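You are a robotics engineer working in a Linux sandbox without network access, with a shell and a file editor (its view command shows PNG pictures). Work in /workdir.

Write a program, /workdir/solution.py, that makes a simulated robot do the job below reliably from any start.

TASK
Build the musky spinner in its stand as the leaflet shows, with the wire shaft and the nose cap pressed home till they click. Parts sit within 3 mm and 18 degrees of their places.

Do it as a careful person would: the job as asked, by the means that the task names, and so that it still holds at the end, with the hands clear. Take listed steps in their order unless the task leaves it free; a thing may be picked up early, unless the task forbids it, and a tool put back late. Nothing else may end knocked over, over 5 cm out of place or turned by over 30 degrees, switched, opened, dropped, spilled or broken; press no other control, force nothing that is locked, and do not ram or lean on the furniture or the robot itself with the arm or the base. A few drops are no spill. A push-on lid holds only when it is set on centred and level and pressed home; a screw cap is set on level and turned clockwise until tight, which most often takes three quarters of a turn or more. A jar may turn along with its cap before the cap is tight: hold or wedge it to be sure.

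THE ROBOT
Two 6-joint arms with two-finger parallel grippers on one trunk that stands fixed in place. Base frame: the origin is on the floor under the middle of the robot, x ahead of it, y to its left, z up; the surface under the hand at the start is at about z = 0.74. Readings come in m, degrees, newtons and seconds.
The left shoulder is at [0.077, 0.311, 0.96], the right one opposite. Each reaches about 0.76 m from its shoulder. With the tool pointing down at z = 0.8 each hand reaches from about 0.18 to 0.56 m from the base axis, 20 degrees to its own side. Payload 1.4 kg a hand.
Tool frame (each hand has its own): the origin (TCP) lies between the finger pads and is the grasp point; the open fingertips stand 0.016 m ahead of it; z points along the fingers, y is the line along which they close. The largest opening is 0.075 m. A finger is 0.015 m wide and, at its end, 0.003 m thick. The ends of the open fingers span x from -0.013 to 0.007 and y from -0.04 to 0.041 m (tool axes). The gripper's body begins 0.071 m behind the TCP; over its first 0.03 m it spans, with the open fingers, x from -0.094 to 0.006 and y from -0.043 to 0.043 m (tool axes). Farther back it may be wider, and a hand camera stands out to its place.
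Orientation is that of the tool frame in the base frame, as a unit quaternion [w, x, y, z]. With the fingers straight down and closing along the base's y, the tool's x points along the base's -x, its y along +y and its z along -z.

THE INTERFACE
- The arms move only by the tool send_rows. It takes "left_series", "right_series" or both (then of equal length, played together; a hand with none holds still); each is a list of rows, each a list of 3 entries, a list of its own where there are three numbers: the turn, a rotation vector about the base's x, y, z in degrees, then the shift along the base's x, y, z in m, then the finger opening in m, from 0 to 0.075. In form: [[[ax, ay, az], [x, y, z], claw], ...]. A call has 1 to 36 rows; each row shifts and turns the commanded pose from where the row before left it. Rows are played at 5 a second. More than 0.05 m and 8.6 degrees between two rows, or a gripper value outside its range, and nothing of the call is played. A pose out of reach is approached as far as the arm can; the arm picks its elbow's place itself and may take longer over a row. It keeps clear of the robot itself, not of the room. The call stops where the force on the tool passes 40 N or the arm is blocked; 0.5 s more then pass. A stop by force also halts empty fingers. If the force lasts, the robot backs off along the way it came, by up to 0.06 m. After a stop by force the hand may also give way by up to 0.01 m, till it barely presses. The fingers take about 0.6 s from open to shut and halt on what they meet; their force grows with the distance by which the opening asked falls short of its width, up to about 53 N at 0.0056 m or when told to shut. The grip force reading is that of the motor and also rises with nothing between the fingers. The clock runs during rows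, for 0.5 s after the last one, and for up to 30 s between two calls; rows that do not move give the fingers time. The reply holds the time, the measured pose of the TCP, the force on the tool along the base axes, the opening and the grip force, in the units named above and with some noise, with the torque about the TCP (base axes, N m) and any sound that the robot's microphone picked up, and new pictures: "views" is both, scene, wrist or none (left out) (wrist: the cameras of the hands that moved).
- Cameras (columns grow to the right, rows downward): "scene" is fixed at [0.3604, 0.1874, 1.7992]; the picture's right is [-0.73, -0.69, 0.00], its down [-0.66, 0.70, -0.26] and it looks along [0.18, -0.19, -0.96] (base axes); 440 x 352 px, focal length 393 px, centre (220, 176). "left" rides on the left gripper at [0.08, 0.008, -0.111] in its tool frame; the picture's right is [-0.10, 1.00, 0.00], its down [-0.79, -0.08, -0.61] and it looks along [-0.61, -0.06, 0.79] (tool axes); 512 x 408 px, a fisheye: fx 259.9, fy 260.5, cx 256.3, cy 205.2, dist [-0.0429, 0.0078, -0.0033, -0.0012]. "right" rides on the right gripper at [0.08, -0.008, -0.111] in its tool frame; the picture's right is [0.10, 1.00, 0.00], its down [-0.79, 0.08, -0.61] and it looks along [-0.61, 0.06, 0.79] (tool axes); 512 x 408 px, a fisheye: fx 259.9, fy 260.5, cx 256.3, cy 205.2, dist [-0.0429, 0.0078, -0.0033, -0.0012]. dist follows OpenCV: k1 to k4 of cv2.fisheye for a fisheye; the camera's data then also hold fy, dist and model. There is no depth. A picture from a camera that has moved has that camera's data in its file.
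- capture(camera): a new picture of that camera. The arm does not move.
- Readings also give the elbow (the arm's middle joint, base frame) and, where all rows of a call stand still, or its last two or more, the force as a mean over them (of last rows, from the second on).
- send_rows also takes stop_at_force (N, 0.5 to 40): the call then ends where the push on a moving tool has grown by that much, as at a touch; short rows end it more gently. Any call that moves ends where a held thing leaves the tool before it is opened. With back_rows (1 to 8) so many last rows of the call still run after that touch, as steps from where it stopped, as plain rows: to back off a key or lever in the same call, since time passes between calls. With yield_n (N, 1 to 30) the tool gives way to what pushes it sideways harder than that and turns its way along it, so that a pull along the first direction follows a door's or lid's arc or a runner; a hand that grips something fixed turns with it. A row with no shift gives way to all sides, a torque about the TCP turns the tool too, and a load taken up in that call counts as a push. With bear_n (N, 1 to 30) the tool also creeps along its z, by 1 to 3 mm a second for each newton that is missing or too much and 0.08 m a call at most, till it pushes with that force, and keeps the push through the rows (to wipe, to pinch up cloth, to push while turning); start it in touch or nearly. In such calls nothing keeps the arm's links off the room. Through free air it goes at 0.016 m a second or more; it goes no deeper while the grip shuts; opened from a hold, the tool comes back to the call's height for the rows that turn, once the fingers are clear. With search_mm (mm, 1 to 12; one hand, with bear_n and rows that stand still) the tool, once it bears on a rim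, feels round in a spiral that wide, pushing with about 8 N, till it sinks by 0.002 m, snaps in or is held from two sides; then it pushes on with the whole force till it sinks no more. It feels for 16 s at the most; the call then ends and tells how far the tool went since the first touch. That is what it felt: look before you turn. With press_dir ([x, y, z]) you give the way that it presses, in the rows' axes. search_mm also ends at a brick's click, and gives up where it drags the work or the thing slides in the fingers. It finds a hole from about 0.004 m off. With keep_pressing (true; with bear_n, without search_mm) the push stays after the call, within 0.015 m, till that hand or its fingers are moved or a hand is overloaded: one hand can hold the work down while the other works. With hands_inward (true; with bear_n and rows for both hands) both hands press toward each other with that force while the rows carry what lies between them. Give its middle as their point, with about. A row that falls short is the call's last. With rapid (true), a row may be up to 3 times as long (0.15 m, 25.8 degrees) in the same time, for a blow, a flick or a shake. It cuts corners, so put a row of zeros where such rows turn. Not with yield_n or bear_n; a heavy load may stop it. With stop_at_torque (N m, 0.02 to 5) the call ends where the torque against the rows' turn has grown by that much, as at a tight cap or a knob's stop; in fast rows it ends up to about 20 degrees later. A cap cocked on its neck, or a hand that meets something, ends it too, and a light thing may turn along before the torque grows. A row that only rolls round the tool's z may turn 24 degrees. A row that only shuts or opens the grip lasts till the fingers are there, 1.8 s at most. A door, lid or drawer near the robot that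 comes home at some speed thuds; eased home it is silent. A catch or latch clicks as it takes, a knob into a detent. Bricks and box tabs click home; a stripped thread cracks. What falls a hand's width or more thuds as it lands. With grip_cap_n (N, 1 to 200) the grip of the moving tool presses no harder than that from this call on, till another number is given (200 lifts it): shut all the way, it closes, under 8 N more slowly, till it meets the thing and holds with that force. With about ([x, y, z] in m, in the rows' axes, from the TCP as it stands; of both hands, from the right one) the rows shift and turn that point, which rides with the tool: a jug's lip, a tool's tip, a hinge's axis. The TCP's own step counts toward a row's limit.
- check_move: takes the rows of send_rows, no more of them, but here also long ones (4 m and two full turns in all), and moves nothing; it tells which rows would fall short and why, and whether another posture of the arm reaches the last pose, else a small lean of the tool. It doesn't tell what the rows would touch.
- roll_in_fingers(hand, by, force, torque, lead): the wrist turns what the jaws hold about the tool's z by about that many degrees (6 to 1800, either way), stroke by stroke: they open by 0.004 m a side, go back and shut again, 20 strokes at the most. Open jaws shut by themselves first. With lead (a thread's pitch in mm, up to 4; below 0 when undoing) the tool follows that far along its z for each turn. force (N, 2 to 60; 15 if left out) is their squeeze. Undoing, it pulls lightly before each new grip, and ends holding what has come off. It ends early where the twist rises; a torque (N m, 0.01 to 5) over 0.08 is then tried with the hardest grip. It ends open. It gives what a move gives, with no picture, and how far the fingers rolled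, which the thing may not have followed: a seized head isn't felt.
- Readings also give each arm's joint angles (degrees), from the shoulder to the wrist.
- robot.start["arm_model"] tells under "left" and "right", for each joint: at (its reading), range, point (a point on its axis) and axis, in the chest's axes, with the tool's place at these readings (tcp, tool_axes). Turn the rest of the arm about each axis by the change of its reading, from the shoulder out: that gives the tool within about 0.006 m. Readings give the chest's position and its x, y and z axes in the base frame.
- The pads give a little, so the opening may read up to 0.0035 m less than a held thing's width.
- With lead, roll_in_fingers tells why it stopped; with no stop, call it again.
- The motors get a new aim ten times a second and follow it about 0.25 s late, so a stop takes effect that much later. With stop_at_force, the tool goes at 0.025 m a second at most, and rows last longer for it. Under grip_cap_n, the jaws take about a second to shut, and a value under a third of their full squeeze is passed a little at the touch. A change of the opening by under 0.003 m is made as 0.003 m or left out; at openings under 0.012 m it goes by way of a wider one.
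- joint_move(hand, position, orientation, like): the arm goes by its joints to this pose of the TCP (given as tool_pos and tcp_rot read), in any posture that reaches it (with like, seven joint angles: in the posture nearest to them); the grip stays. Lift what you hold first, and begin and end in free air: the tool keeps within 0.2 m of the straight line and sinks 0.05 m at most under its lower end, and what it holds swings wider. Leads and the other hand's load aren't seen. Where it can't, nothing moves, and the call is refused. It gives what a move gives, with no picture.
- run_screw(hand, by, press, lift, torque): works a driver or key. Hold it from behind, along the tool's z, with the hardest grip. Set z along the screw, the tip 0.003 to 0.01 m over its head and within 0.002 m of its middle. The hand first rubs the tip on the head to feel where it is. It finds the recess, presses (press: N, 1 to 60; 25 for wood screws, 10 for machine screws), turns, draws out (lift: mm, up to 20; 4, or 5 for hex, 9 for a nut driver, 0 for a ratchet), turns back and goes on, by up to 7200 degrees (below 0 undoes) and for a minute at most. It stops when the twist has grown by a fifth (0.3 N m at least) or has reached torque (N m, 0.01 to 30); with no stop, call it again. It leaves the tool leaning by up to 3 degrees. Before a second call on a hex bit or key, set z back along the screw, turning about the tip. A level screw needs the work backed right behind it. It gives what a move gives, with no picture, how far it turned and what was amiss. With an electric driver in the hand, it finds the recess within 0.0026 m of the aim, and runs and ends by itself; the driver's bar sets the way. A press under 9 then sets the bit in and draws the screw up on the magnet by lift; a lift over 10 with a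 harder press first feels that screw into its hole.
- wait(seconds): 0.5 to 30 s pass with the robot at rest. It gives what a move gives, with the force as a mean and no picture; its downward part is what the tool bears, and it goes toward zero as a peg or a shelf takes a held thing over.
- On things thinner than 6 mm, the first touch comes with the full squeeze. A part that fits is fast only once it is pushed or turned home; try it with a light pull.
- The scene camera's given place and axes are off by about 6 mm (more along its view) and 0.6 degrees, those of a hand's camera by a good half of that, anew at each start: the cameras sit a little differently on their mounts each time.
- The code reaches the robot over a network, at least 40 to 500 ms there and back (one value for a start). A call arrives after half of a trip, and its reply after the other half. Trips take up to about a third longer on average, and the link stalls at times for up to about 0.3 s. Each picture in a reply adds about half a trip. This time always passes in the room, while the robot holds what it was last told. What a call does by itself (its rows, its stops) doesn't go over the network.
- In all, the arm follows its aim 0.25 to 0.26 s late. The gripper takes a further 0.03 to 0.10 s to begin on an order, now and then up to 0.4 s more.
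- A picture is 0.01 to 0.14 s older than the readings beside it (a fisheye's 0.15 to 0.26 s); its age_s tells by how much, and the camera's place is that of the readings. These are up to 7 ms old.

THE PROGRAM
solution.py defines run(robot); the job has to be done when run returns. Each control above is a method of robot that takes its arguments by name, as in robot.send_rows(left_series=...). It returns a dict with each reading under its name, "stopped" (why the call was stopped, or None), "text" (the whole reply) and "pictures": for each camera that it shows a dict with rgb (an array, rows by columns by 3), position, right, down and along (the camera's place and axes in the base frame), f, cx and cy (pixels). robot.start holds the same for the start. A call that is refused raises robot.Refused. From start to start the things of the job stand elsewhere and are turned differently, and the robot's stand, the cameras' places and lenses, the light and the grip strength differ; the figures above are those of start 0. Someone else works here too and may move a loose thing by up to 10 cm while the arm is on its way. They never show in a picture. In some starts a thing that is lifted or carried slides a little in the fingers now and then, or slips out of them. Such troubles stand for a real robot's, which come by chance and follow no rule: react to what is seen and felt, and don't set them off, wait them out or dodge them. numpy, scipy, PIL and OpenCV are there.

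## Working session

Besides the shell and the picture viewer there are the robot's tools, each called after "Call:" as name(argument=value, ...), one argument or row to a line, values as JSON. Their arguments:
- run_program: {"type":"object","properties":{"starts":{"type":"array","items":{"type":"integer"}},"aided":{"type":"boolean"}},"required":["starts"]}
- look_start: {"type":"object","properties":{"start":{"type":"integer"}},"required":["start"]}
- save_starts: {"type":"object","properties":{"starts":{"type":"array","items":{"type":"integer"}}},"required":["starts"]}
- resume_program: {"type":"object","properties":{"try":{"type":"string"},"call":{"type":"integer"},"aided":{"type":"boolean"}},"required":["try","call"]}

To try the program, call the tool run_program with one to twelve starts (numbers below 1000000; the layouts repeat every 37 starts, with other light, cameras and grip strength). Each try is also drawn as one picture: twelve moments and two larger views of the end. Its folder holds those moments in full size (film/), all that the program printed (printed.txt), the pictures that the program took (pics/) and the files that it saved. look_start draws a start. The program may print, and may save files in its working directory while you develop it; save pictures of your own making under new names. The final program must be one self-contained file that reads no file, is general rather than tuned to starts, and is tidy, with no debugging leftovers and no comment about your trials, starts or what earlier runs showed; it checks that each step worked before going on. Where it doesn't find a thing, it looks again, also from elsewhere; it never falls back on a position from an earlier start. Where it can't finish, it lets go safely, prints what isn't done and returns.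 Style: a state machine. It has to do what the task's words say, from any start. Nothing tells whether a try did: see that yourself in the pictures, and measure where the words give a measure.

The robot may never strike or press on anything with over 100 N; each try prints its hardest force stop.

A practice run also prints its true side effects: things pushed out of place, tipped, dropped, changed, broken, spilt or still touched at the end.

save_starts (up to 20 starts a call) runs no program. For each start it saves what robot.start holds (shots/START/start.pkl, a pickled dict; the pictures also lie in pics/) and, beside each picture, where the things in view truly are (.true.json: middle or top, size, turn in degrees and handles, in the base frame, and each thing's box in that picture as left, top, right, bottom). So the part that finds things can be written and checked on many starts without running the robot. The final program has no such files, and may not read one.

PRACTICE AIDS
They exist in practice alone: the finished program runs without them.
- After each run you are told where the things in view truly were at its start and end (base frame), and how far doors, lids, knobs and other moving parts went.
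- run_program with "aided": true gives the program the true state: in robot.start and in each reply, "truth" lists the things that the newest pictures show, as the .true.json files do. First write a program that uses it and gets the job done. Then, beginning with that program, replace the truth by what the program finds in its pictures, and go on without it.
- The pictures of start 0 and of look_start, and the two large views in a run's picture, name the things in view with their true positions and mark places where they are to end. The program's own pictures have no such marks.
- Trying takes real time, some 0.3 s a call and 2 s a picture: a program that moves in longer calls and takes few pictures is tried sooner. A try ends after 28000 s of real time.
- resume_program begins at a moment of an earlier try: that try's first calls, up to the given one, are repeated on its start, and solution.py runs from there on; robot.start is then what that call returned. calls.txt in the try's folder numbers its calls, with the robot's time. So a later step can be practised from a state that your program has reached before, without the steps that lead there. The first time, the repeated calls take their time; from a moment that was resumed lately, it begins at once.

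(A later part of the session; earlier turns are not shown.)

```bash
cd /workdir && cat src/e_bench.py
```

```text
# ---------------------------------------------------------------- what is where

# Places to look at, mirrored for the right hand, and from how many sides.
ON_BOARD = ((-0.09, 0.19, 1), (0.09, 0.22, 2), (0.11, 0.03, 2), (-0.07, 0.03, 1))
OFF_BOARD = ((-0.2, 0.08, 2), (-0.17, 0.26, 1), (0.0, 0.3, 2), (0.19, 0.25, 2), (0.2, 0.08, 2))
# A part is taken as found where this share of its outline lies on edges.
SURE = 0.48
# Tilts, and spins about the bore, of a spoon that leans on something or lies on the face of a blade.
LEANING = ((20, 0), (45, 0), (70, 0), (90, 0), (130, 0), (20, 90), (118, 90))


def coloured(view, colour):
    """Which pixels have that colour; None for the greys, which only their outlines tell from the ground."""
    r, g, b = cv2.split(view.image + 6)
    tests = {'red': lambda: (r > 2 * g) & (r > 1.8 * b) & (g < 1.45 * b) & (r > 40),
             'green': lambda: (g > 1.3 * r) & (g > 1.5 * b) & (g > 35),
             'purple': lambda: (b > 1.5 * g) & (r > 1.15 * g) & (b > 35),
             'orange': lambda: (r > 1.55 * g) & (g > 1.45 * b) & (r > 40),
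             'brass': lambda: (r > 1.05 * g) & (r < 1.55 * g) & (g > 1.7 * b) & (r > 40)}
    return tests[colour]() if colour in tests else None


def colour_spots(view):
    """Directions, in the camera's frame, of the red, green and purple spots of a picture."""
    spots = {}
    for colour in ('red', 'green', 'purple'):
        _, _, stats, centres = cv2.connectedComponentsWithStats(coloured(view, colour).astype(np.uint8))
        spots[colour] = np.vstack([view.directions(centres[1:][stats[1:, 4] >= 8]), [0, 0, -1]])
    return spots


def spot_misses(view, camera):
    """For each coloured part of the kit: how far the nearest spot of its colour is from where it should show."""
    misses = []
    for design in (GREEN, FIRST_RED, SECOND_RED, BULLET, SHAFT):
        away = view.spots[design.pieces[0].colour] - unit(apply(inverse(camera), design.seat + UP * design.height / 2))
        misses.append(away[np.argmin((away * away).sum(1))])
    return np.array(misses)


def resting(design, place, R):
    """The pose of a part that rests, turned like that, with the middle of its coloured portion over a place."""
    middle = R @ design.mark.mean(0) * [1, 1, 0]
    return pose(np.append(place[:2], float(ground(place)) - (design.points @ R[2]).min()) - middle, R)


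def middle_of(design, T):
    return apply(T, design.mark.mean(0))


def skin_of(pieces, T):
    return apply(T, np.vstack([piece.skin for piece in pieces]))


class Bench:
    """The two hands and all that they know of the things on the table."""

    def __init__(self, robot):
        self.robot = robot
        self.hands = [Hand(robot, 'left'), Hand(robot, 'right')]
        self.things = {d: Body(d.pieces, pose(d.seat)) for d in LEAFLET if d.seat is not None}
        self.pegs = Body(PEGS, pose())
        self.missing = dict.fromkeys([STAND, SKIRT, LARGE_SPOON, SMALL_SPOON])
        self.views = []

    def other(self, hand):
        return self.hands[hand is self.hands[0]]

    def place(self, design, T):
        """Notes where a thing is; the stand stays upright and keeps what is built on it."""
        if design is STAND:
            T = pose([*T[:2, 3], float(ground(T[:3, 3]))])
        self.things[design] = Body(self.things[design].pieces if design in self.things else design.pieces, T)
        self.missing.pop(design, None)

    def lose(self, design, near):
        """Notes that a thing has to be looked for, and where to begin."""
        self.missing[design] = np.array([near[0], near[1], 0.01])
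        if design is not STAND:
            self.things.pop(design, None)

    def scenery(self, *without):
        """The known things as bodies that stay where they are in a fit; only those on their pegs count in it."""
        return [self.pegs] + [Body(b.pieces, b.T, weight=self.seated(d)) for d, b in self.things.items()
                              if d not in without]

    def seated(self, design):
        return design.seat is not None and np.linalg.norm(self.things[design].p - design.seat) < 2 * MM

    def obstacles(self, *without):
        return np.vstack([skin_of(b.pieces, b.T) for b in self.scenery(*without)])

    def room(self, hand, opening=None, without=(), alone=False, careful=False, cargo=True, extra=()):
        """careful: keep above all loose things, as some of them have not been found yet."""
        points = np.vstack([self.obstacles(*without), *extra])
        if not alone:
            other = self.other(hand)
            points = np.vstack([points, other.cloud()])
            if other.held:
                points = np.vstack([points, skin_of(other.held.pieces, other.T @ other.held.T)])
        load = skin_of(hand.held.pieces, hand.held.T) if hand.held and cargo else None
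        return Room(hand, points, hand.opening if opening is None else opening, load, 0.065 if careful else -1.0)

    def travel(self, hand, goal, opening=None, speed=0.035, **options):
        """Takes a hand to joint angles by a clear way, parking the other one if that is in the way.

        The fingers narrow to the opening before the way, or widen to it after."""
        hand.drift, pause = pose(), []
        if opening is not None and opening < hand.claw:
            hand.claw, pause = opening, [hand.q]
        for attempt in range(3):
            room = self.room(hand, hand.claw or hand.opening, careful=bool(self.missing))
            way = room.route(goal, thorough=attempt > 0) if room.of_arm(goal) > 2 * MM else None
            if way:
                with contextlib.suppress(NoWay):
                    return hand.follow(pause + way, speed, opening=opening, **options)
            self.park(self.other(hand))
            pause = []
        raise NoWay(f'no clear way for the {hand.name} hand')

    def park(self, hand):
        goal, hand.drift = np.radians([-12, -5, 100, 50, 90, 0]), pose()
        if np.abs(hand.q - goal).max() > 5 * DEG:
            way = self.room(hand).route(goal, thorough=True)
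            if way is None:
                raise NoWay(f'no clear way to park the {hand.name} hand')
            hand.follow(way, 0.04)

    # -- finding the board and the errors of the arms

    def first_look(self):
        """Pictures from poses that are high and near enough to be safe before anything is known."""
        self.views = []

        def go(hand, x, y, z, heading, pitch, roll, **options):
            s = hand.side
            q = hand.chain.solve(pose([x, 0.05 + s * y, z], tool_axes(s * heading * DEG, pitch * DEG, s * roll * DEG)))
            return hand.follow([q], 0.04, hold=2, **options)

        for hand in self.hands:
            for pitch in (65, 78, 50):
                go(hand, 0.37, 0.3 - 0.05 * hand.side, 1.05, 0, pitch, 0)
                if hand.find_mount():
                    break
            else:
                raise Trouble(f'the {hand.name} camera does not show the fingers clearly')
        for hand in self.hands:
            for spot in ((.34, .26, .93, -40, 28, 18), (.29, .2, 1.0, -15, 3, 0), (.37, .07, .93, -12, 22, -22),
                         (.28, .03, .95, -40, 10, 0), (.35, .16, .99, 15, 12, 22), (.36, .22, .92, -5, 15, -20)):
                self.views.append(hand.view(go(hand, *spot, picture=True)))
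            go(hand, 0.27, 0.38, 1.02, 0, 20, 0)

    def find_board(self):
        """Places the board, and with it both arms, by the kit's coloured parts."""
        for view in self.views:
            view.spots = colour_spots(view)

        def support(shift):
            misses = np.vstack([spot_misses(v, shifted(v.T, -shift)) for v in self.views])
            return np.exp(-0.5 * (misses ** 2).sum(1) / 0.07 ** 2).sum()

        origin = max(grid(0.24, 0.03) + [0.48, 0.05, 0.749], key=support)
        for hand in self.hands:
            hand.origin, hand.errors = origin, Hand.USUAL.copy()
            views = [v for v in self.views if v.hand is hand]

            def misses(errors):
                return np.vstack([spot_misses(v, hand.tool_at(v.q, v.play, errors) @ hand.mount) for v in views])

            for width in (0.09, 0.05, 0.025, 0.012):
                weight = 3 / width / (1 + (misses(hand.errors) ** 2).sum(1, keepdims=True) / width ** 2)
                hand.calibrate(lambda errors: (misses(errors) * weight).ravel(), 2)
            if (np.linalg.norm(misses(hand.errors), axis=1) < 0.015).sum() < 2 * len(views):
                raise Trouble('the kit is not in sight')

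    def register(self, view, shift=0.7 * MM, turn=0.15 * DEG, reaches=(3, 2, 1.5), loose=(), without=()):
        """Corrects a view's pose by the known things in it; loose bodies are fitted along with it."""
        view.tool = view.hand.tool_at(view.q, view.play)
        view.T = view.tool @ view.hand.mount
        view.own[0].T = view.tool
        view.loosen([shift] * 3 + [turn] * 3)
        known = self.scenery(*without) + [Body(board_edges(view.p), pose(), weight=0.3)]
        fit([view], known + list(loose), reaches)
        view.own[0].T = view.T @ inverse(view.hand.mount)
        view.matched = sum(b.seen[0, 1] for b in known[:-1])
        view.covariance = view.basis @ np.linalg.inv(view.information) @ view.basis.T
        view.loosen([0] * 6)
        return view

    def refine_arms(self, reaches):
        """Fits the arms' errors to the outlines of the kit in all pictures so far."""
        for hand in self.hands:
            views = [self.register(v, 4 * MM, 1 * DEG, reaches) for v in self.views if v.hand is hand]
            views = [v for v in views if v.matched > 40]
            if len(views) < 4:
                raise Trouble('the kit does not show clearly')
            floor = np.diag([0.4 * MM] * 3 + [0.07 * DEG] * 3) ** 2
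            roots = [np.linalg.cholesky(np.linalg.inv(4 * v.covariance + floor)).T for v in views]
            hand.calibrate(lambda errors: np.concatenate([
                root @ difference(hand.tool_at(v.q, v.play, errors) @ hand.mount, v.T)
                for v, root in zip(views, roots)]))
        for view in self.views:
            self.register(view)

    # -- looking

    def vantages(self, point, hands, seen_from=(), distances=(0.2, 0.26, 0.34), elevations=(50, 35, 65), dip=20,
                 without=()):
        """Hands and their joint angles for a clear view of a point, from a side not yet used; the best first.

        dip: how far under the camera's axis the point is to show."""
        options = []
        for hand, turn, (i, distance), (j, elevation) in itertools.product(
                hands, range(-90, 91, 15), enumerate(distances), enumerate(elevations)):
            heading = hand.bearing(point) + turn * DEG
            sight = yawed(heading) @ [math.cos(elevation * DEG), 0, -math.sin(elevation * DEG)]
            apart = [angle_between(sight, s) / DEG for s in seen_from]
            sameness = max([0] + [max(60 - a, 2 * (a - 75)) for a in apart])
            options.append((abs(turn) / 60 + 0.6 * i + 0.3 * j + sameness / 12 + 4 * hand.span(point), len(options),
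                            hand, heading, sight, distance, elevation))
        rooms = {hand: self.room(hand, WIDE, alone=True, careful=bool(self.missing)) for hand in hands}
        solids = self.obstacles(*without) - point
        for _, _, hand, heading, sight, distance, elevation in sorted(options):
            along = -solids @ sight
            if ((along > 0.02) & (np.linalg.norm(solids + along[:, None] * sight, axis=1) < 0.008)).sum() > 3:
                continue
            R = tool_axes(heading, (53 + dip - elevation) * DEG)
            q = hand.solve(pose(point - distance * sight - R @ hand.mount[:3, 3], R))
            if q is not None and q[2] > 32 * DEG and rooms[hand].of_arm(q) > 0.015:
                yield hand, q

    def look_at(self, point, count=2, hands=None, **options):
        """Registered views of a point from different sides."""
        views, hands = [], hands or [hand for hand in self.hands if not hand.held]
        for _ in range(count):
            vantages = self.vantages(point, hands, [unit(point - v.p) for v in views], **options)
            for hand, q in itertools.islice(vantages, 0, 9, 3):
                with contextlib.suppress(NoWay):
                    view = hand.view(self.travel(hand, q, WIDE, picture=True))
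                    views.append(self.register(view, without=options.get('without', ())))
                    break
        return views

    def scan(self, spots):
        """Views of these places of both halves of the table, so many of each."""
        views = []
        for side, (x, y, count) in itertools.product(self.hands, spots):
            views += self.look_at(np.array([x, y * side.side, 0.01]), count, None if side.held else [side],
                                  distances=(0.24, 0.3, 0.38))
        return views

    # -- finding a part

    def evidence(self, design, view):
        """Per pixel: how much it looks like the part, and whether it shows anything but known things."""
        like = coloured(view, design.colour)
        free = np.ones(view.image.shape[:2], np.uint8)
        for body in self.scenery(design) + view.own:
            for piece in body.pieces:
                o = Outline(view, body, piece, 5.0)
                if len(o.X):
                    corners = np.round(o.polygon).astype(np.int32)
                    cv2.polylines(free, [corners], False, 0, 8)
                    if piece.kind == 'solid':
                        cv2.fillPoly(free, [corners], 0)
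        if like is None:
            smooth = cv2.GaussianBlur(view.image, (0, 0), 0.6)
            slope = np.linalg.norm(np.dstack([cv2.Sobel(smooth, -1, i, 1 - i, scale=0.25) for i in (0, 1)]), axis=2)
            like = np.clip(slope / (view.grain + 0.035 * smooth.mean(2)) - 0.8, 0, 1)
            for corners in (RIM, RIM + UP * TABLE):
                cv2.polylines(free, [view.trace(corners)], True, 0, 6)
            cv2.polylines(free, [view.trace(LABEL)], True, 0, 6)
            cv2.fillPoly(free, [view.trace(LABEL)], 0)
            free *= cv2.fillPoly(np.zeros_like(free), [view.trace(FIELD)], 1)
        return np.dstack([like * free, free]).astype(np.float32)

    def likely_places(self, design, views, count):
        """Places where the views agree that there is something like the part."""
        step = 3 * MM
        X = np.stack(np.meshgrid(np.arange(-0.18, 0.23, step), np.arange(-0.3, 0.295, step), [0.0], indexing='ij'),
                     -1)[:, :, 0]
        size = np.ptp(design.mark, axis=0)
        heights = [0.03, 0.05] if design is STAND else np.array([0.3, 0.7]) * size.min()
        total = np.zeros(X.shape[:2] + (len(heights), 2))
        for view in views:
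            image = self.evidence(design, view)
            for k, height in enumerate(heights):
                X[..., 2] = ground(X) + height
                uv = view.project(X)
                nearness = np.minimum(1, 0.25 / np.linalg.norm(X - view.p, axis=2)) ** 2
                total[:, :, k] += view.sample(uv, image) * (view.inside(uv, 8) * nearness)[..., None]
        score = ((total[..., 0] / (total[..., 1] + 0.1 * len(views))) ** 2).sum(2)
        score = cv2.GaussianBlur(score, (0, 0), size.max() / 5 / step)
        places = []
        for _ in range(count):
            places.append(X.reshape(-1, 3)[score.argmax()].copy())
            score[np.linalg.norm((X - places[-1])[..., :2], axis=2) < 0.03] = -1
        return places

    def loosened(self, design, T, shift=3 * MM, turn=6 * DEG):
        """A body for a part at about T, free in the ways in which it can differ from that."""
        pieces = self.things[design].pieces if design in self.things else design.pieces
        if not design.bladed and T[2, 2] > 0.99:
            return Body(pieces, T, [shift, shift, shift / 4, turn / 6, turn / 6, 0])
        return Body(pieces, T, [shift] * 3 + [turn, turn, turn * design.bladed], T[:3, :3])

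    def best_views(self, views, point, count):
        """The views that show a point best, from different sides."""
        def worth(view):
            ray = unit(apply(inverse(view.T), [point]))
            hidden = any(np.isfinite(o.meets(ray)[0]) for o in view.own_outlines())
            return (view.inside(view.project(point), 12) and not hidden) / np.linalg.norm(point - view.p)

        worths, chosen = {v: worth(v) for v in views}, []
        while len(chosen) < count and worths and max(worths.values()) > 0:
            chosen.append(max(worths, key=worths.get))
            for v in worths:
                worths[v] *= min(1, angle_between(point - v.p, point - chosen[-1].p) / (40 * DEG))
            del worths[chosen[-1]]
        return chosen

    def identify(self, design, views, place, odd=False):
        """The part's best fit round a place, and how well it matches. odd: it may be a spoon that leans any way."""
        views = self.best_views(views, place, 4)
        others = [Body([p for p in b.pieces if np.linalg.norm(apply(b.T, p.points.mean(0)) - place) < 0.15],
                       b.T, weight=0) for b in self.scenery(design)]
        offsets, guesses = grid(0.024, 0.002), []
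        if design.seat is not None and np.linalg.norm((design.seat - place)[:2]) < 0.025:
            guesses.append((1.0, pose(design.seat)))
        for tilt, spin in LEANING if odd else [(tilt, 0) for tilt in design.rests]:
            step = 3 if design is SHAFT else 12
            for yaw in range(0, 360, step) if tilt else range(0, 180, step) if design.bladed else [0]:
                T = resting(design, place, yawed(yaw * DEG) @ rot([tilt * DEG, 0, 0]) @ yawed(spin * DEG))
                score = sweep(views[:3], Body(design.pieces, T), offsets, others)
                guesses.append((score.max(), shifted(T, offsets[score.argmax()])))
        best = (0.0, None)
        for _, T in sorted(guesses, key=first)[-6 if odd else -3:]:
            body = self.loosened(design, T, 4 * MM, 8 * DEG)
            fit(views, [body] + others, (5, 4, 3))
            fit([copy.copy(v).loosen([0.5 * MM] * 3 + [0.1 * DEG] * 3) for v in views], [body] + others, (3, 2, 1.5))
            best = max(best, (match(body), body), key=first)
        return best

    def search(self, design, views, places=None):
        """The part's best fit, anywhere on or beside the board if no places are given, and how well it matches."""
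        best = (0.0, None)
        for place in places or self.likely_places(design, views, 5):
            best = max(best, self.identify(design, views, place), key=first)
            if best[0] > 0.65:
                return best
        if design.bladed and best[0] > 0.2:
            best = max(best, self.identify(design, views, middle_of(design, best[1].T), odd=True), key=first)
        return best

    def locate(self, design):
        """Looks for a missing thing: round its last place, then all over the board, then beside it."""
        if self.missing[design] is not None:
            self.views += self.look_at(self.missing[design], distances=(0.3, 0.26, 0.36), without=[design])
        for spots in ((), ON_BOARD, OFF_BOARD):
            self.views += self.scan(spots)
            quality, body = self.search(design, self.views)
            if 0.25 < quality < 0.7:
                self.views += self.look_at(middle_of(design, body.T), without=[design])
                quality, body = self.search(design, self.views)
            if quality > SURE:
                return self.place(design, body.T)
        self.views = []
        raise Trouble(f'the {design.name} is nowhere to be seen')

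    def measure(self, design):
        """Places a loose thing exactly, by two close views."""
        T = self.things[design].T
        views = self.look_at(middle_of(design, T), distances=(0.17, 0.21, 0.26, 0.34), without=[design])
        body = self.loosened(design, T, 2 * MM, 5 * DEG)
        others = [Body(b.pieces, b.T, weight=0) for b in self.scenery(design)]
        fit(views, [body] + others, (5, 3))
        fit([copy.copy(v).loosen([0.4 * MM] * 3 + [0.08 * DEG] * 3) for v in views], [body] + others, (3, 2, 1.5))
        if match(body) < 0.65:
            body = max((match(body), body), self.search(design, views, [middle_of(design, T)]), key=first)[1]
        if match(body) < SURE:
            self.lose(design, T[:3, 3])
            raise Trouble(f'the {design.name} is not where it was')
        self.place(design, body.T)
```

```bash
cd /workdir && cat src/f_plan.py
```

```text
# ---------------------------------------------------------------- how to hold a part and where to put it

STANDOFF, LIFT, EASE = 30 * MM, 36 * MM, 4 * MM
TANG = 18.5 * MM
TIP = STAND.height + WIRE_LENGTH


def seat_height(design):
    """The height of a part's foot over the stand's foot, once it is built in."""
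    if design is NOSE:
        return TIP - 10.5 * MM
    return STAND.height + sum(d.height for d in LEAFLET[:LEAFLET.index(design)])


def entry_height(design):
    """The height of a part's foot when it begins to enter."""
    return STAND.height + TANG if design is SHAFT else TIP


def hover_height(design):
    """The height of a part's foot at which all of it is well above what it goes onto."""
    return (STAND.height if design is SHAFT else TIP) - design.points[:, 2].min() + 16 * MM


def release_height(design, held):
    """How far down a part can be carried before the wire's tip comes near the palm."""
    seat = seat_height(design) + (0 if design in PRESSED else 2.5 * MM)
    along = np.arange(0, TIP - seat, 2 * MM)
    near = PALM.distance(apply(held, along[:, None] * UP)) < 6 * MM
    return TIP - along[near.argmax()] if near.any() and design is not SHAFT else seat


class Grasp:
    """A way for one hand to take a part: the tool's axes R, and the point of the part that the pads meet.

    normal: that of the blade, if one is pinched. held: the part's pose in the tool's frame once it is gripped."""

    def __init__(self, hand, R, part, point, width, normal=None):
        self.hand, self.point, self.width, self.normal = hand, point, width, normal
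        self.opening = width + (13 if normal is None else 17) * MM
        T = pose(apply(part, point) - R @ PAD, R)
        tips = apply(T, [(x, y * (self.opening / 2 + 0.002), 0.0137) for x in (-0.0045, 0.007) for y in (-1, 1)])
        self.short = max(0, (ground(tips) + 0.8 * MM - tips[:, 2]).max() / -R[2, 2])
        self.T = backed(T, self.short)
        self.approach = inverse(part) @ self.T
        self.held = self.closed(inverse(self.approach))
        self.q = self.cost = None

    def closed(self, held):
        """Where the closing fingers take a part that lies like this between them."""
        point, R = apply(held, self.point), np.eye(3)
        if self.normal is not None:
            normal = held[:3, :3] @ self.normal
            R = turn_onto(normal * np.sign(normal[1]), [0, 1, 0])
        return pose(point * [1, 0, 1], R) @ pose(-point) @ held


def body_grasps(hand, design, part, rolls):
    """Grasps across a part's bore, each with a cost."""
    for azimuth, (rank, lean), roll in itertools.product(range(0, 360, 10), enumerate(design.leans), rolls):
        R = part[:3, :3] @ tool_axes(azimuth * DEG, lean * DEG, roll * DEG)
        if R[2, 2] < -0.42 and abs(R[2, 1]) < 0.4:
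            cost = 3 * abs(R[2, 1]) + (0.25 * rank if part[2, 2] > 0.7 else abs(lean - 85) / 30)
            yield cost, Grasp(hand, R, part, UP * design.pinch_height, design.width)


def blade_grasps(hand, design, part):
    """Grasps of the blades of a lying spoon, which stand on edge, each with a cost."""
    for blade in design.pieces[1:]:
        middle = blade.points.mean(0)
        along, _, normal = np.linalg.svd(blade.points - middle)[2]
        heading = yaw_of(part[:3, :3] @ along)
        for shift, turn, pitch, roll in itertools.product((0, -0.007, 0.007), (0, -18, 18, 180, 162, 198),
                                                          (0, 15, 28, 38, 46, 52, 58), (0, -15, 15, -30, 30, 180)):
            R = tool_axes(heading + turn * DEG, pitch * DEG, roll * DEG)
            askew = math.acos(min(1, abs(R[:, 1] @ part[:3, :3] @ normal))) / DEG
            if askew < 38 and (roll < 180 or pitch < 40):
                yield (1 + (askew / 15) ** 2 + abs(shift) / 0.01 + pitch / 60,
                       Grasp(hand, R, part, middle + shift * along + 2 * MM * part[2, :3], 1.5 * MM, normal))


class Planner:
    """Chooses grasps and places that the arms can reach without touching anything."""

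    def __init__(self, bench):
        self.bench = bench
        self.spoon_yaw, self.used = None, []

    def grasps(self, design, part, suits=None):
        """Clear grasps of a part at that pose, the best first.

        suits gives a further cost for building the part in, or None; without it any grasp will do."""
        options = []
        for hand in self.bench.hands:
            if hand.span(part[:3, 3]) < 0.78:
                options += body_grasps(hand, design, part, (0,) if suits else (0, 180))
                if not suits and design.bladed and part[2, 2] < 0.7:
                    options += blade_grasps(hand, design, part)
        queue = [(cost, k, grasp) for k, (cost, grasp) in enumerate(options)
                 if grasp.short < 2.6 * MM and grasp.hand.span(apply(grasp.T, [-0.044, 0, -0.167])) < 0.63]
        heapq.heapify(queue)
        itself = [skin_of(self.bench.things[design].pieces, part)]
        room = functools.cache(lambda hand, opening: self.bench.room(hand, opening, [design], alone=True, extra=itself))
        while queue:
            cost, k, grasp = heapq.heappop(queue)
            if grasp.cost is not None:
                yield grasp
                continue
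            reached = grasp.q is not None
            further = (suits(grasp) if suits else 0) if reached else self.reach(grasp, room(grasp.hand, grasp.opening))
            if further is not None:
                grasp.cost = cost + further if reached else None
                heapq.heappush(queue, (cost + further, k, grasp))

    @staticmethod
    def reach(grasp, room):
        """Sets the joint angles just short of a grasp; gives a cost for posture and narrow gaps, or None."""
        hand, q = grasp.hand, grasp.hand.solve(grasp.T)
        if q is None or min(room.of_tool(backed(grasp.T, s), EASE) for s in (0.008, 0.018)) < 4.5 * MM:
            return None
        ready = hand.solve(backed(grasp.T, STANDOFF), q)
        if ready is None or hand.solve(shifted(grasp.T, LIFT * UP), q) is None:
            return None
        gaps = np.array([room.of_arm(q, EASE), room.of_arm(ready)]) / MM
        if gaps[0] < 4.5 or gaps[1] < 8:
            return None
        grasp.q = ready
        return hand.chain.strain(q) + 0.5 * q[1] ** 2 + np.maximum(0, [9, 16] - gaps) @ [0.25, 0.12]

    # -- at the stand

    def yaws(self, design):
        """The turns about the wire that suit a part, each with a cost: the spoons hang in line, left to right."""
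        if design is LARGE_SPOON:
            return [((side + off) * DEG, abs(off) / 20) for side in (90, -90) for off in (0, -6, 6, -12, 12)]
        if design is SMALL_SPOON:
            along = math.pi / 2 if self.spoon_yaw is None else self.spoon_yaw
            return [(along + side + off * DEG, abs(off) / 4) for side in (0, math.pi) for off in (0, -5, 5)]
        return [(a * DEG, 0) for a in range(0, 360, 10)]

    def turn_at_stand(self, design, hand, held):
        """The least cost of building a held part in, and its turn about the wire then; None if it cannot be done."""
        place, lowest = self.bench.things[STAND].p, release_height(design, held)
        options = []
        for yaw, extra in self.yaws(design):
            poses = [pose(place + UP * z, yawed(yaw)) @ inverse(held) for z in (hover_height(design), lowest)]
            swerve = abs(wrap(yaw_of(poses[0][:3, 2] + poses[0][:3, 0]) - hand.bearing(place)))
            if swerve < 80 * DEG:
                options.append((extra + swerve ** 2, yaw, poses))
        room = self.bench.room(hand, design.width + 13 * MM, [design, STAND], alone=True, cargo=False,
                               extra=[STAND.pieces[1].skin + place])
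        turns = []
        for cost, yaw, poses in sorted(options, key=first):
            if turns and (design not in PRESSED or cost > min(turns)[0] - 0.5):
                break
            postures = [hand.solve(T) for T in poses]
            if all(q is not None for q in postures) and room.of_arm(postures[1]) > 8 * MM:
                cost += max(hand.chain.strain(q) for q in postures) + (lowest - seat_height(design)) / 0.1
                turns.append((cost + (0.25 * (32 - hand.strength(postures[1])) if design in PRESSED else 0), yaw))
        return min(turns, default=None)

    def building_grasp(self, design, part):
        """The best grasp with which a part at that pose can be built in, or None."""
        def suits(grasp):
            turn = self.turn_at_stand(design, grasp.hand, grasp.held)
            return turn and turn[0]

        return next(self.grasps(design, part, suits), None)

    def post(self, watcher, point, facing, elevations, swept):
        """Joint angles from which a hand sees a point closely while the other one works there, or None.

        facing: the heading of the working hand. swept: the points that it passes through."""
        room = self.bench.room(watcher, WIDE, alone=True, extra=swept)
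        options = []
        for turn, distance, (rank, elevation), aside in itertools.product(
                range(45, 140, 10), (0.19, 0.215, 0.25, 0.3), enumerate(elevations), (0, -20, 20)):
            cost = abs(turn - 103) / 20 + distance / 0.03 + 0.4 * rank + abs(aside) / 40
            options.append((cost, facing - watcher.side * turn * DEG, distance, elevation * DEG, aside * DEG))
        fingers = gripper(WIDE)
        for _, heading, distance, elevation, aside in sorted(options):
            sight = yawed(heading) @ [math.cos(elevation), 0, -math.sin(elevation)]
            R = tool_axes(heading + aside, (68 if aside else 50) * DEG - elevation)
            T = pose(point - distance * sight - R @ watcher.mount[:3, 3], R)
            rays = unit(apply(inverse(T), point + np.outer([-0.01, 0.01, 0.03], UP)) - watcher.mount[:3, 3])
            if all(np.isinf(f.meets(watcher.mount[:3, 3], rays)).all() for f in fingers) and room.of_tool(T) > 0.014:
                q = watcher.solve(T)
                if q is not None and room.of_arm(q) > 0.014:
                    return q
        return None

    # -- setting things elsewhere

    def awkwardness(self, places):
        """How far places of the stand lie outside the range in which both arms work well."""
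        spans = np.array([hand.span(places) for hand in self.bench.hands])
        return np.maximum(spans - 0.5, 0.4 - spans).max(0)

    def clearance(self, places, *without):
        """The level distance from places to the nearest thing."""
        return cKDTree(self.bench.obstacles(*without)[:, :2]).query(np.asarray(places)[..., :2])[0]

    def stand_place(self):
        """Where the stand should be, preferring places that are free of loose parts."""
        places = np.array([(x, y, 0) for x in range(-112, 100, 8) for y in range(-56, 57, 8)]) * MM
        places = places[self.clearance(places, STAND, SKIRT, LARGE_SPOON, SMALL_SPOON) > 0.066]
        cost = (self.awkwardness(places) + 0.025 * (self.clearance(places, STAND) < 0.07)
                + 0.05 * np.linalg.norm(places - self.bench.things[STAND].p, axis=1))
        return places[cost.argmin()]

    def free_places(self, design, near, hands, reserved=None):
        """Roomy places on the board within easy reach, the best first; those tried before count less."""
        places = np.array([(x, y, 0) for x in range(-135, 136, 15) for y in range(-240, 241, 15)]) * MM
        gaps = self.clearance(places, design)
        if reserved is not None:
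            gaps = np.minimum(gaps, np.linalg.norm(places - reserved, axis=1) - 0.06)
        spans = np.min([np.abs(hand.span(places) - 0.42) for hand in hands], 0)
        cost = spans / 0.1 + np.linalg.norm(places - near, axis=1) / 0.5 - np.minimum(gaps, 0.07) / 0.02
        cost += sum(np.linalg.norm(places - place, axis=1) < 0.035 for d, place in self.used if d is design)
        cost[gaps < 0.038] = np.inf
        chosen = []
        while len(chosen) < 6 and np.isfinite(cost.min()):
            chosen.append(places[cost.argmin()])
            cost[np.linalg.norm(places - chosen[-1], axis=1) < 0.04] = np.inf
        return chosen

    def can_set_down(self, design, grasp, T):
        postures = [grasp.hand.solve(T)]
        if postures[0] is None:
            return False
        postures += [grasp.hand.solve(P, postures[0]) for P in (backed(T, STANDOFF), shifted(T, LIFT * UP))]
        room = self.bench.room(grasp.hand, grasp.opening, [design], alone=True, cargo=False)
        return all(q is not None and room.of_arm(q, EASE) > 4.5 * MM for q in postures)

    def shift(self, design, places, build=False):
        """A grasp of a thing, and the tool's pose that sets it down at one of the places.

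        build: it is to lie there so that it can be taken and built in."""
        part = self.bench.things[design].T
        grasps = list(itertools.islice(self.grasps(design, part), 16))
        tilt = min(design.rests, key=lambda a: abs(a * DEG - angle_between(part[:3, 2], UP)))
        level = max((yawed(yaw * DEG) @ rot([tilt * DEG, 0, 0]) @ yawed(spin * DEG) for yaw in range(0, 360, 5)
                     for spin in range(0, 360, 180 if design.bladed else 5)), key=lambda R: np.sum(R * part[:3, :3]))
        targets = []
        for (rank, place), turn in itertools.product(enumerate(places), range(-180, 180, 20)):
            target = resting(design, place, yawed(turn * DEG) @ level)
            outward = min(self.bench.hands, key=lambda hand: hand.span(place)).bearing(place)
            askew = abs(wrap(yaw_of(target[:3, 2]) - outward)) if tilt else 0
            targets.append((askew + 0.3 * rank + abs(turn) / 200, len(targets), target))
        plans = []
        for _, _, target in sorted(targets):
            grasp = next((g for g in grasps if self.can_set_down(design, g, target @ inverse(g.held))), None)
            if grasp:
                then = self.building_grasp(design, target) if build else grasp
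                plans.append((then.cost if then else 99, len(plans), grasp, target))
                if not build or min(plans)[0] < 1.5 + 0.25 * len(plans) or len(plans) == 24:
                    break
        if plans:
            _, _, grasp, target = min(plans)
            self.used.append((design, middle_of(design, target)))
            return grasp, target @ inverse(grasp.held)
        if not grasps or design is STAND:
            raise Trouble(f'the {design.name} cannot be taken')
        return grasps[0], self.drop_off(design, grasps[0], grasps[0].held)

    def drop_off(self, design, grasp, held):
        """The tool's pose that lets a part go just over a free place, however it sits in the fingers."""
        hand = grasp.hand
        points = np.vstack([hand.hull(grasp.opening), apply(held, design.points)])
        for place, pitch, turn in itertools.product(self.free_places(design, grasp.T[:3, 3], [hand]),
                                                    (40, 20, 0), (0, 40, -40)):
            R = tool_axes(hand.bearing(place) + turn * DEG, pitch * DEG)
            T = pose(place - R @ PAD * [1, 1, 0] + UP * (5 * MM - (points @ R[2]).min()), R)
            if self.can_set_down(design, grasp, T):
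                return T
        raise Trouble(f'there is no room to put the {design.name} down')
```

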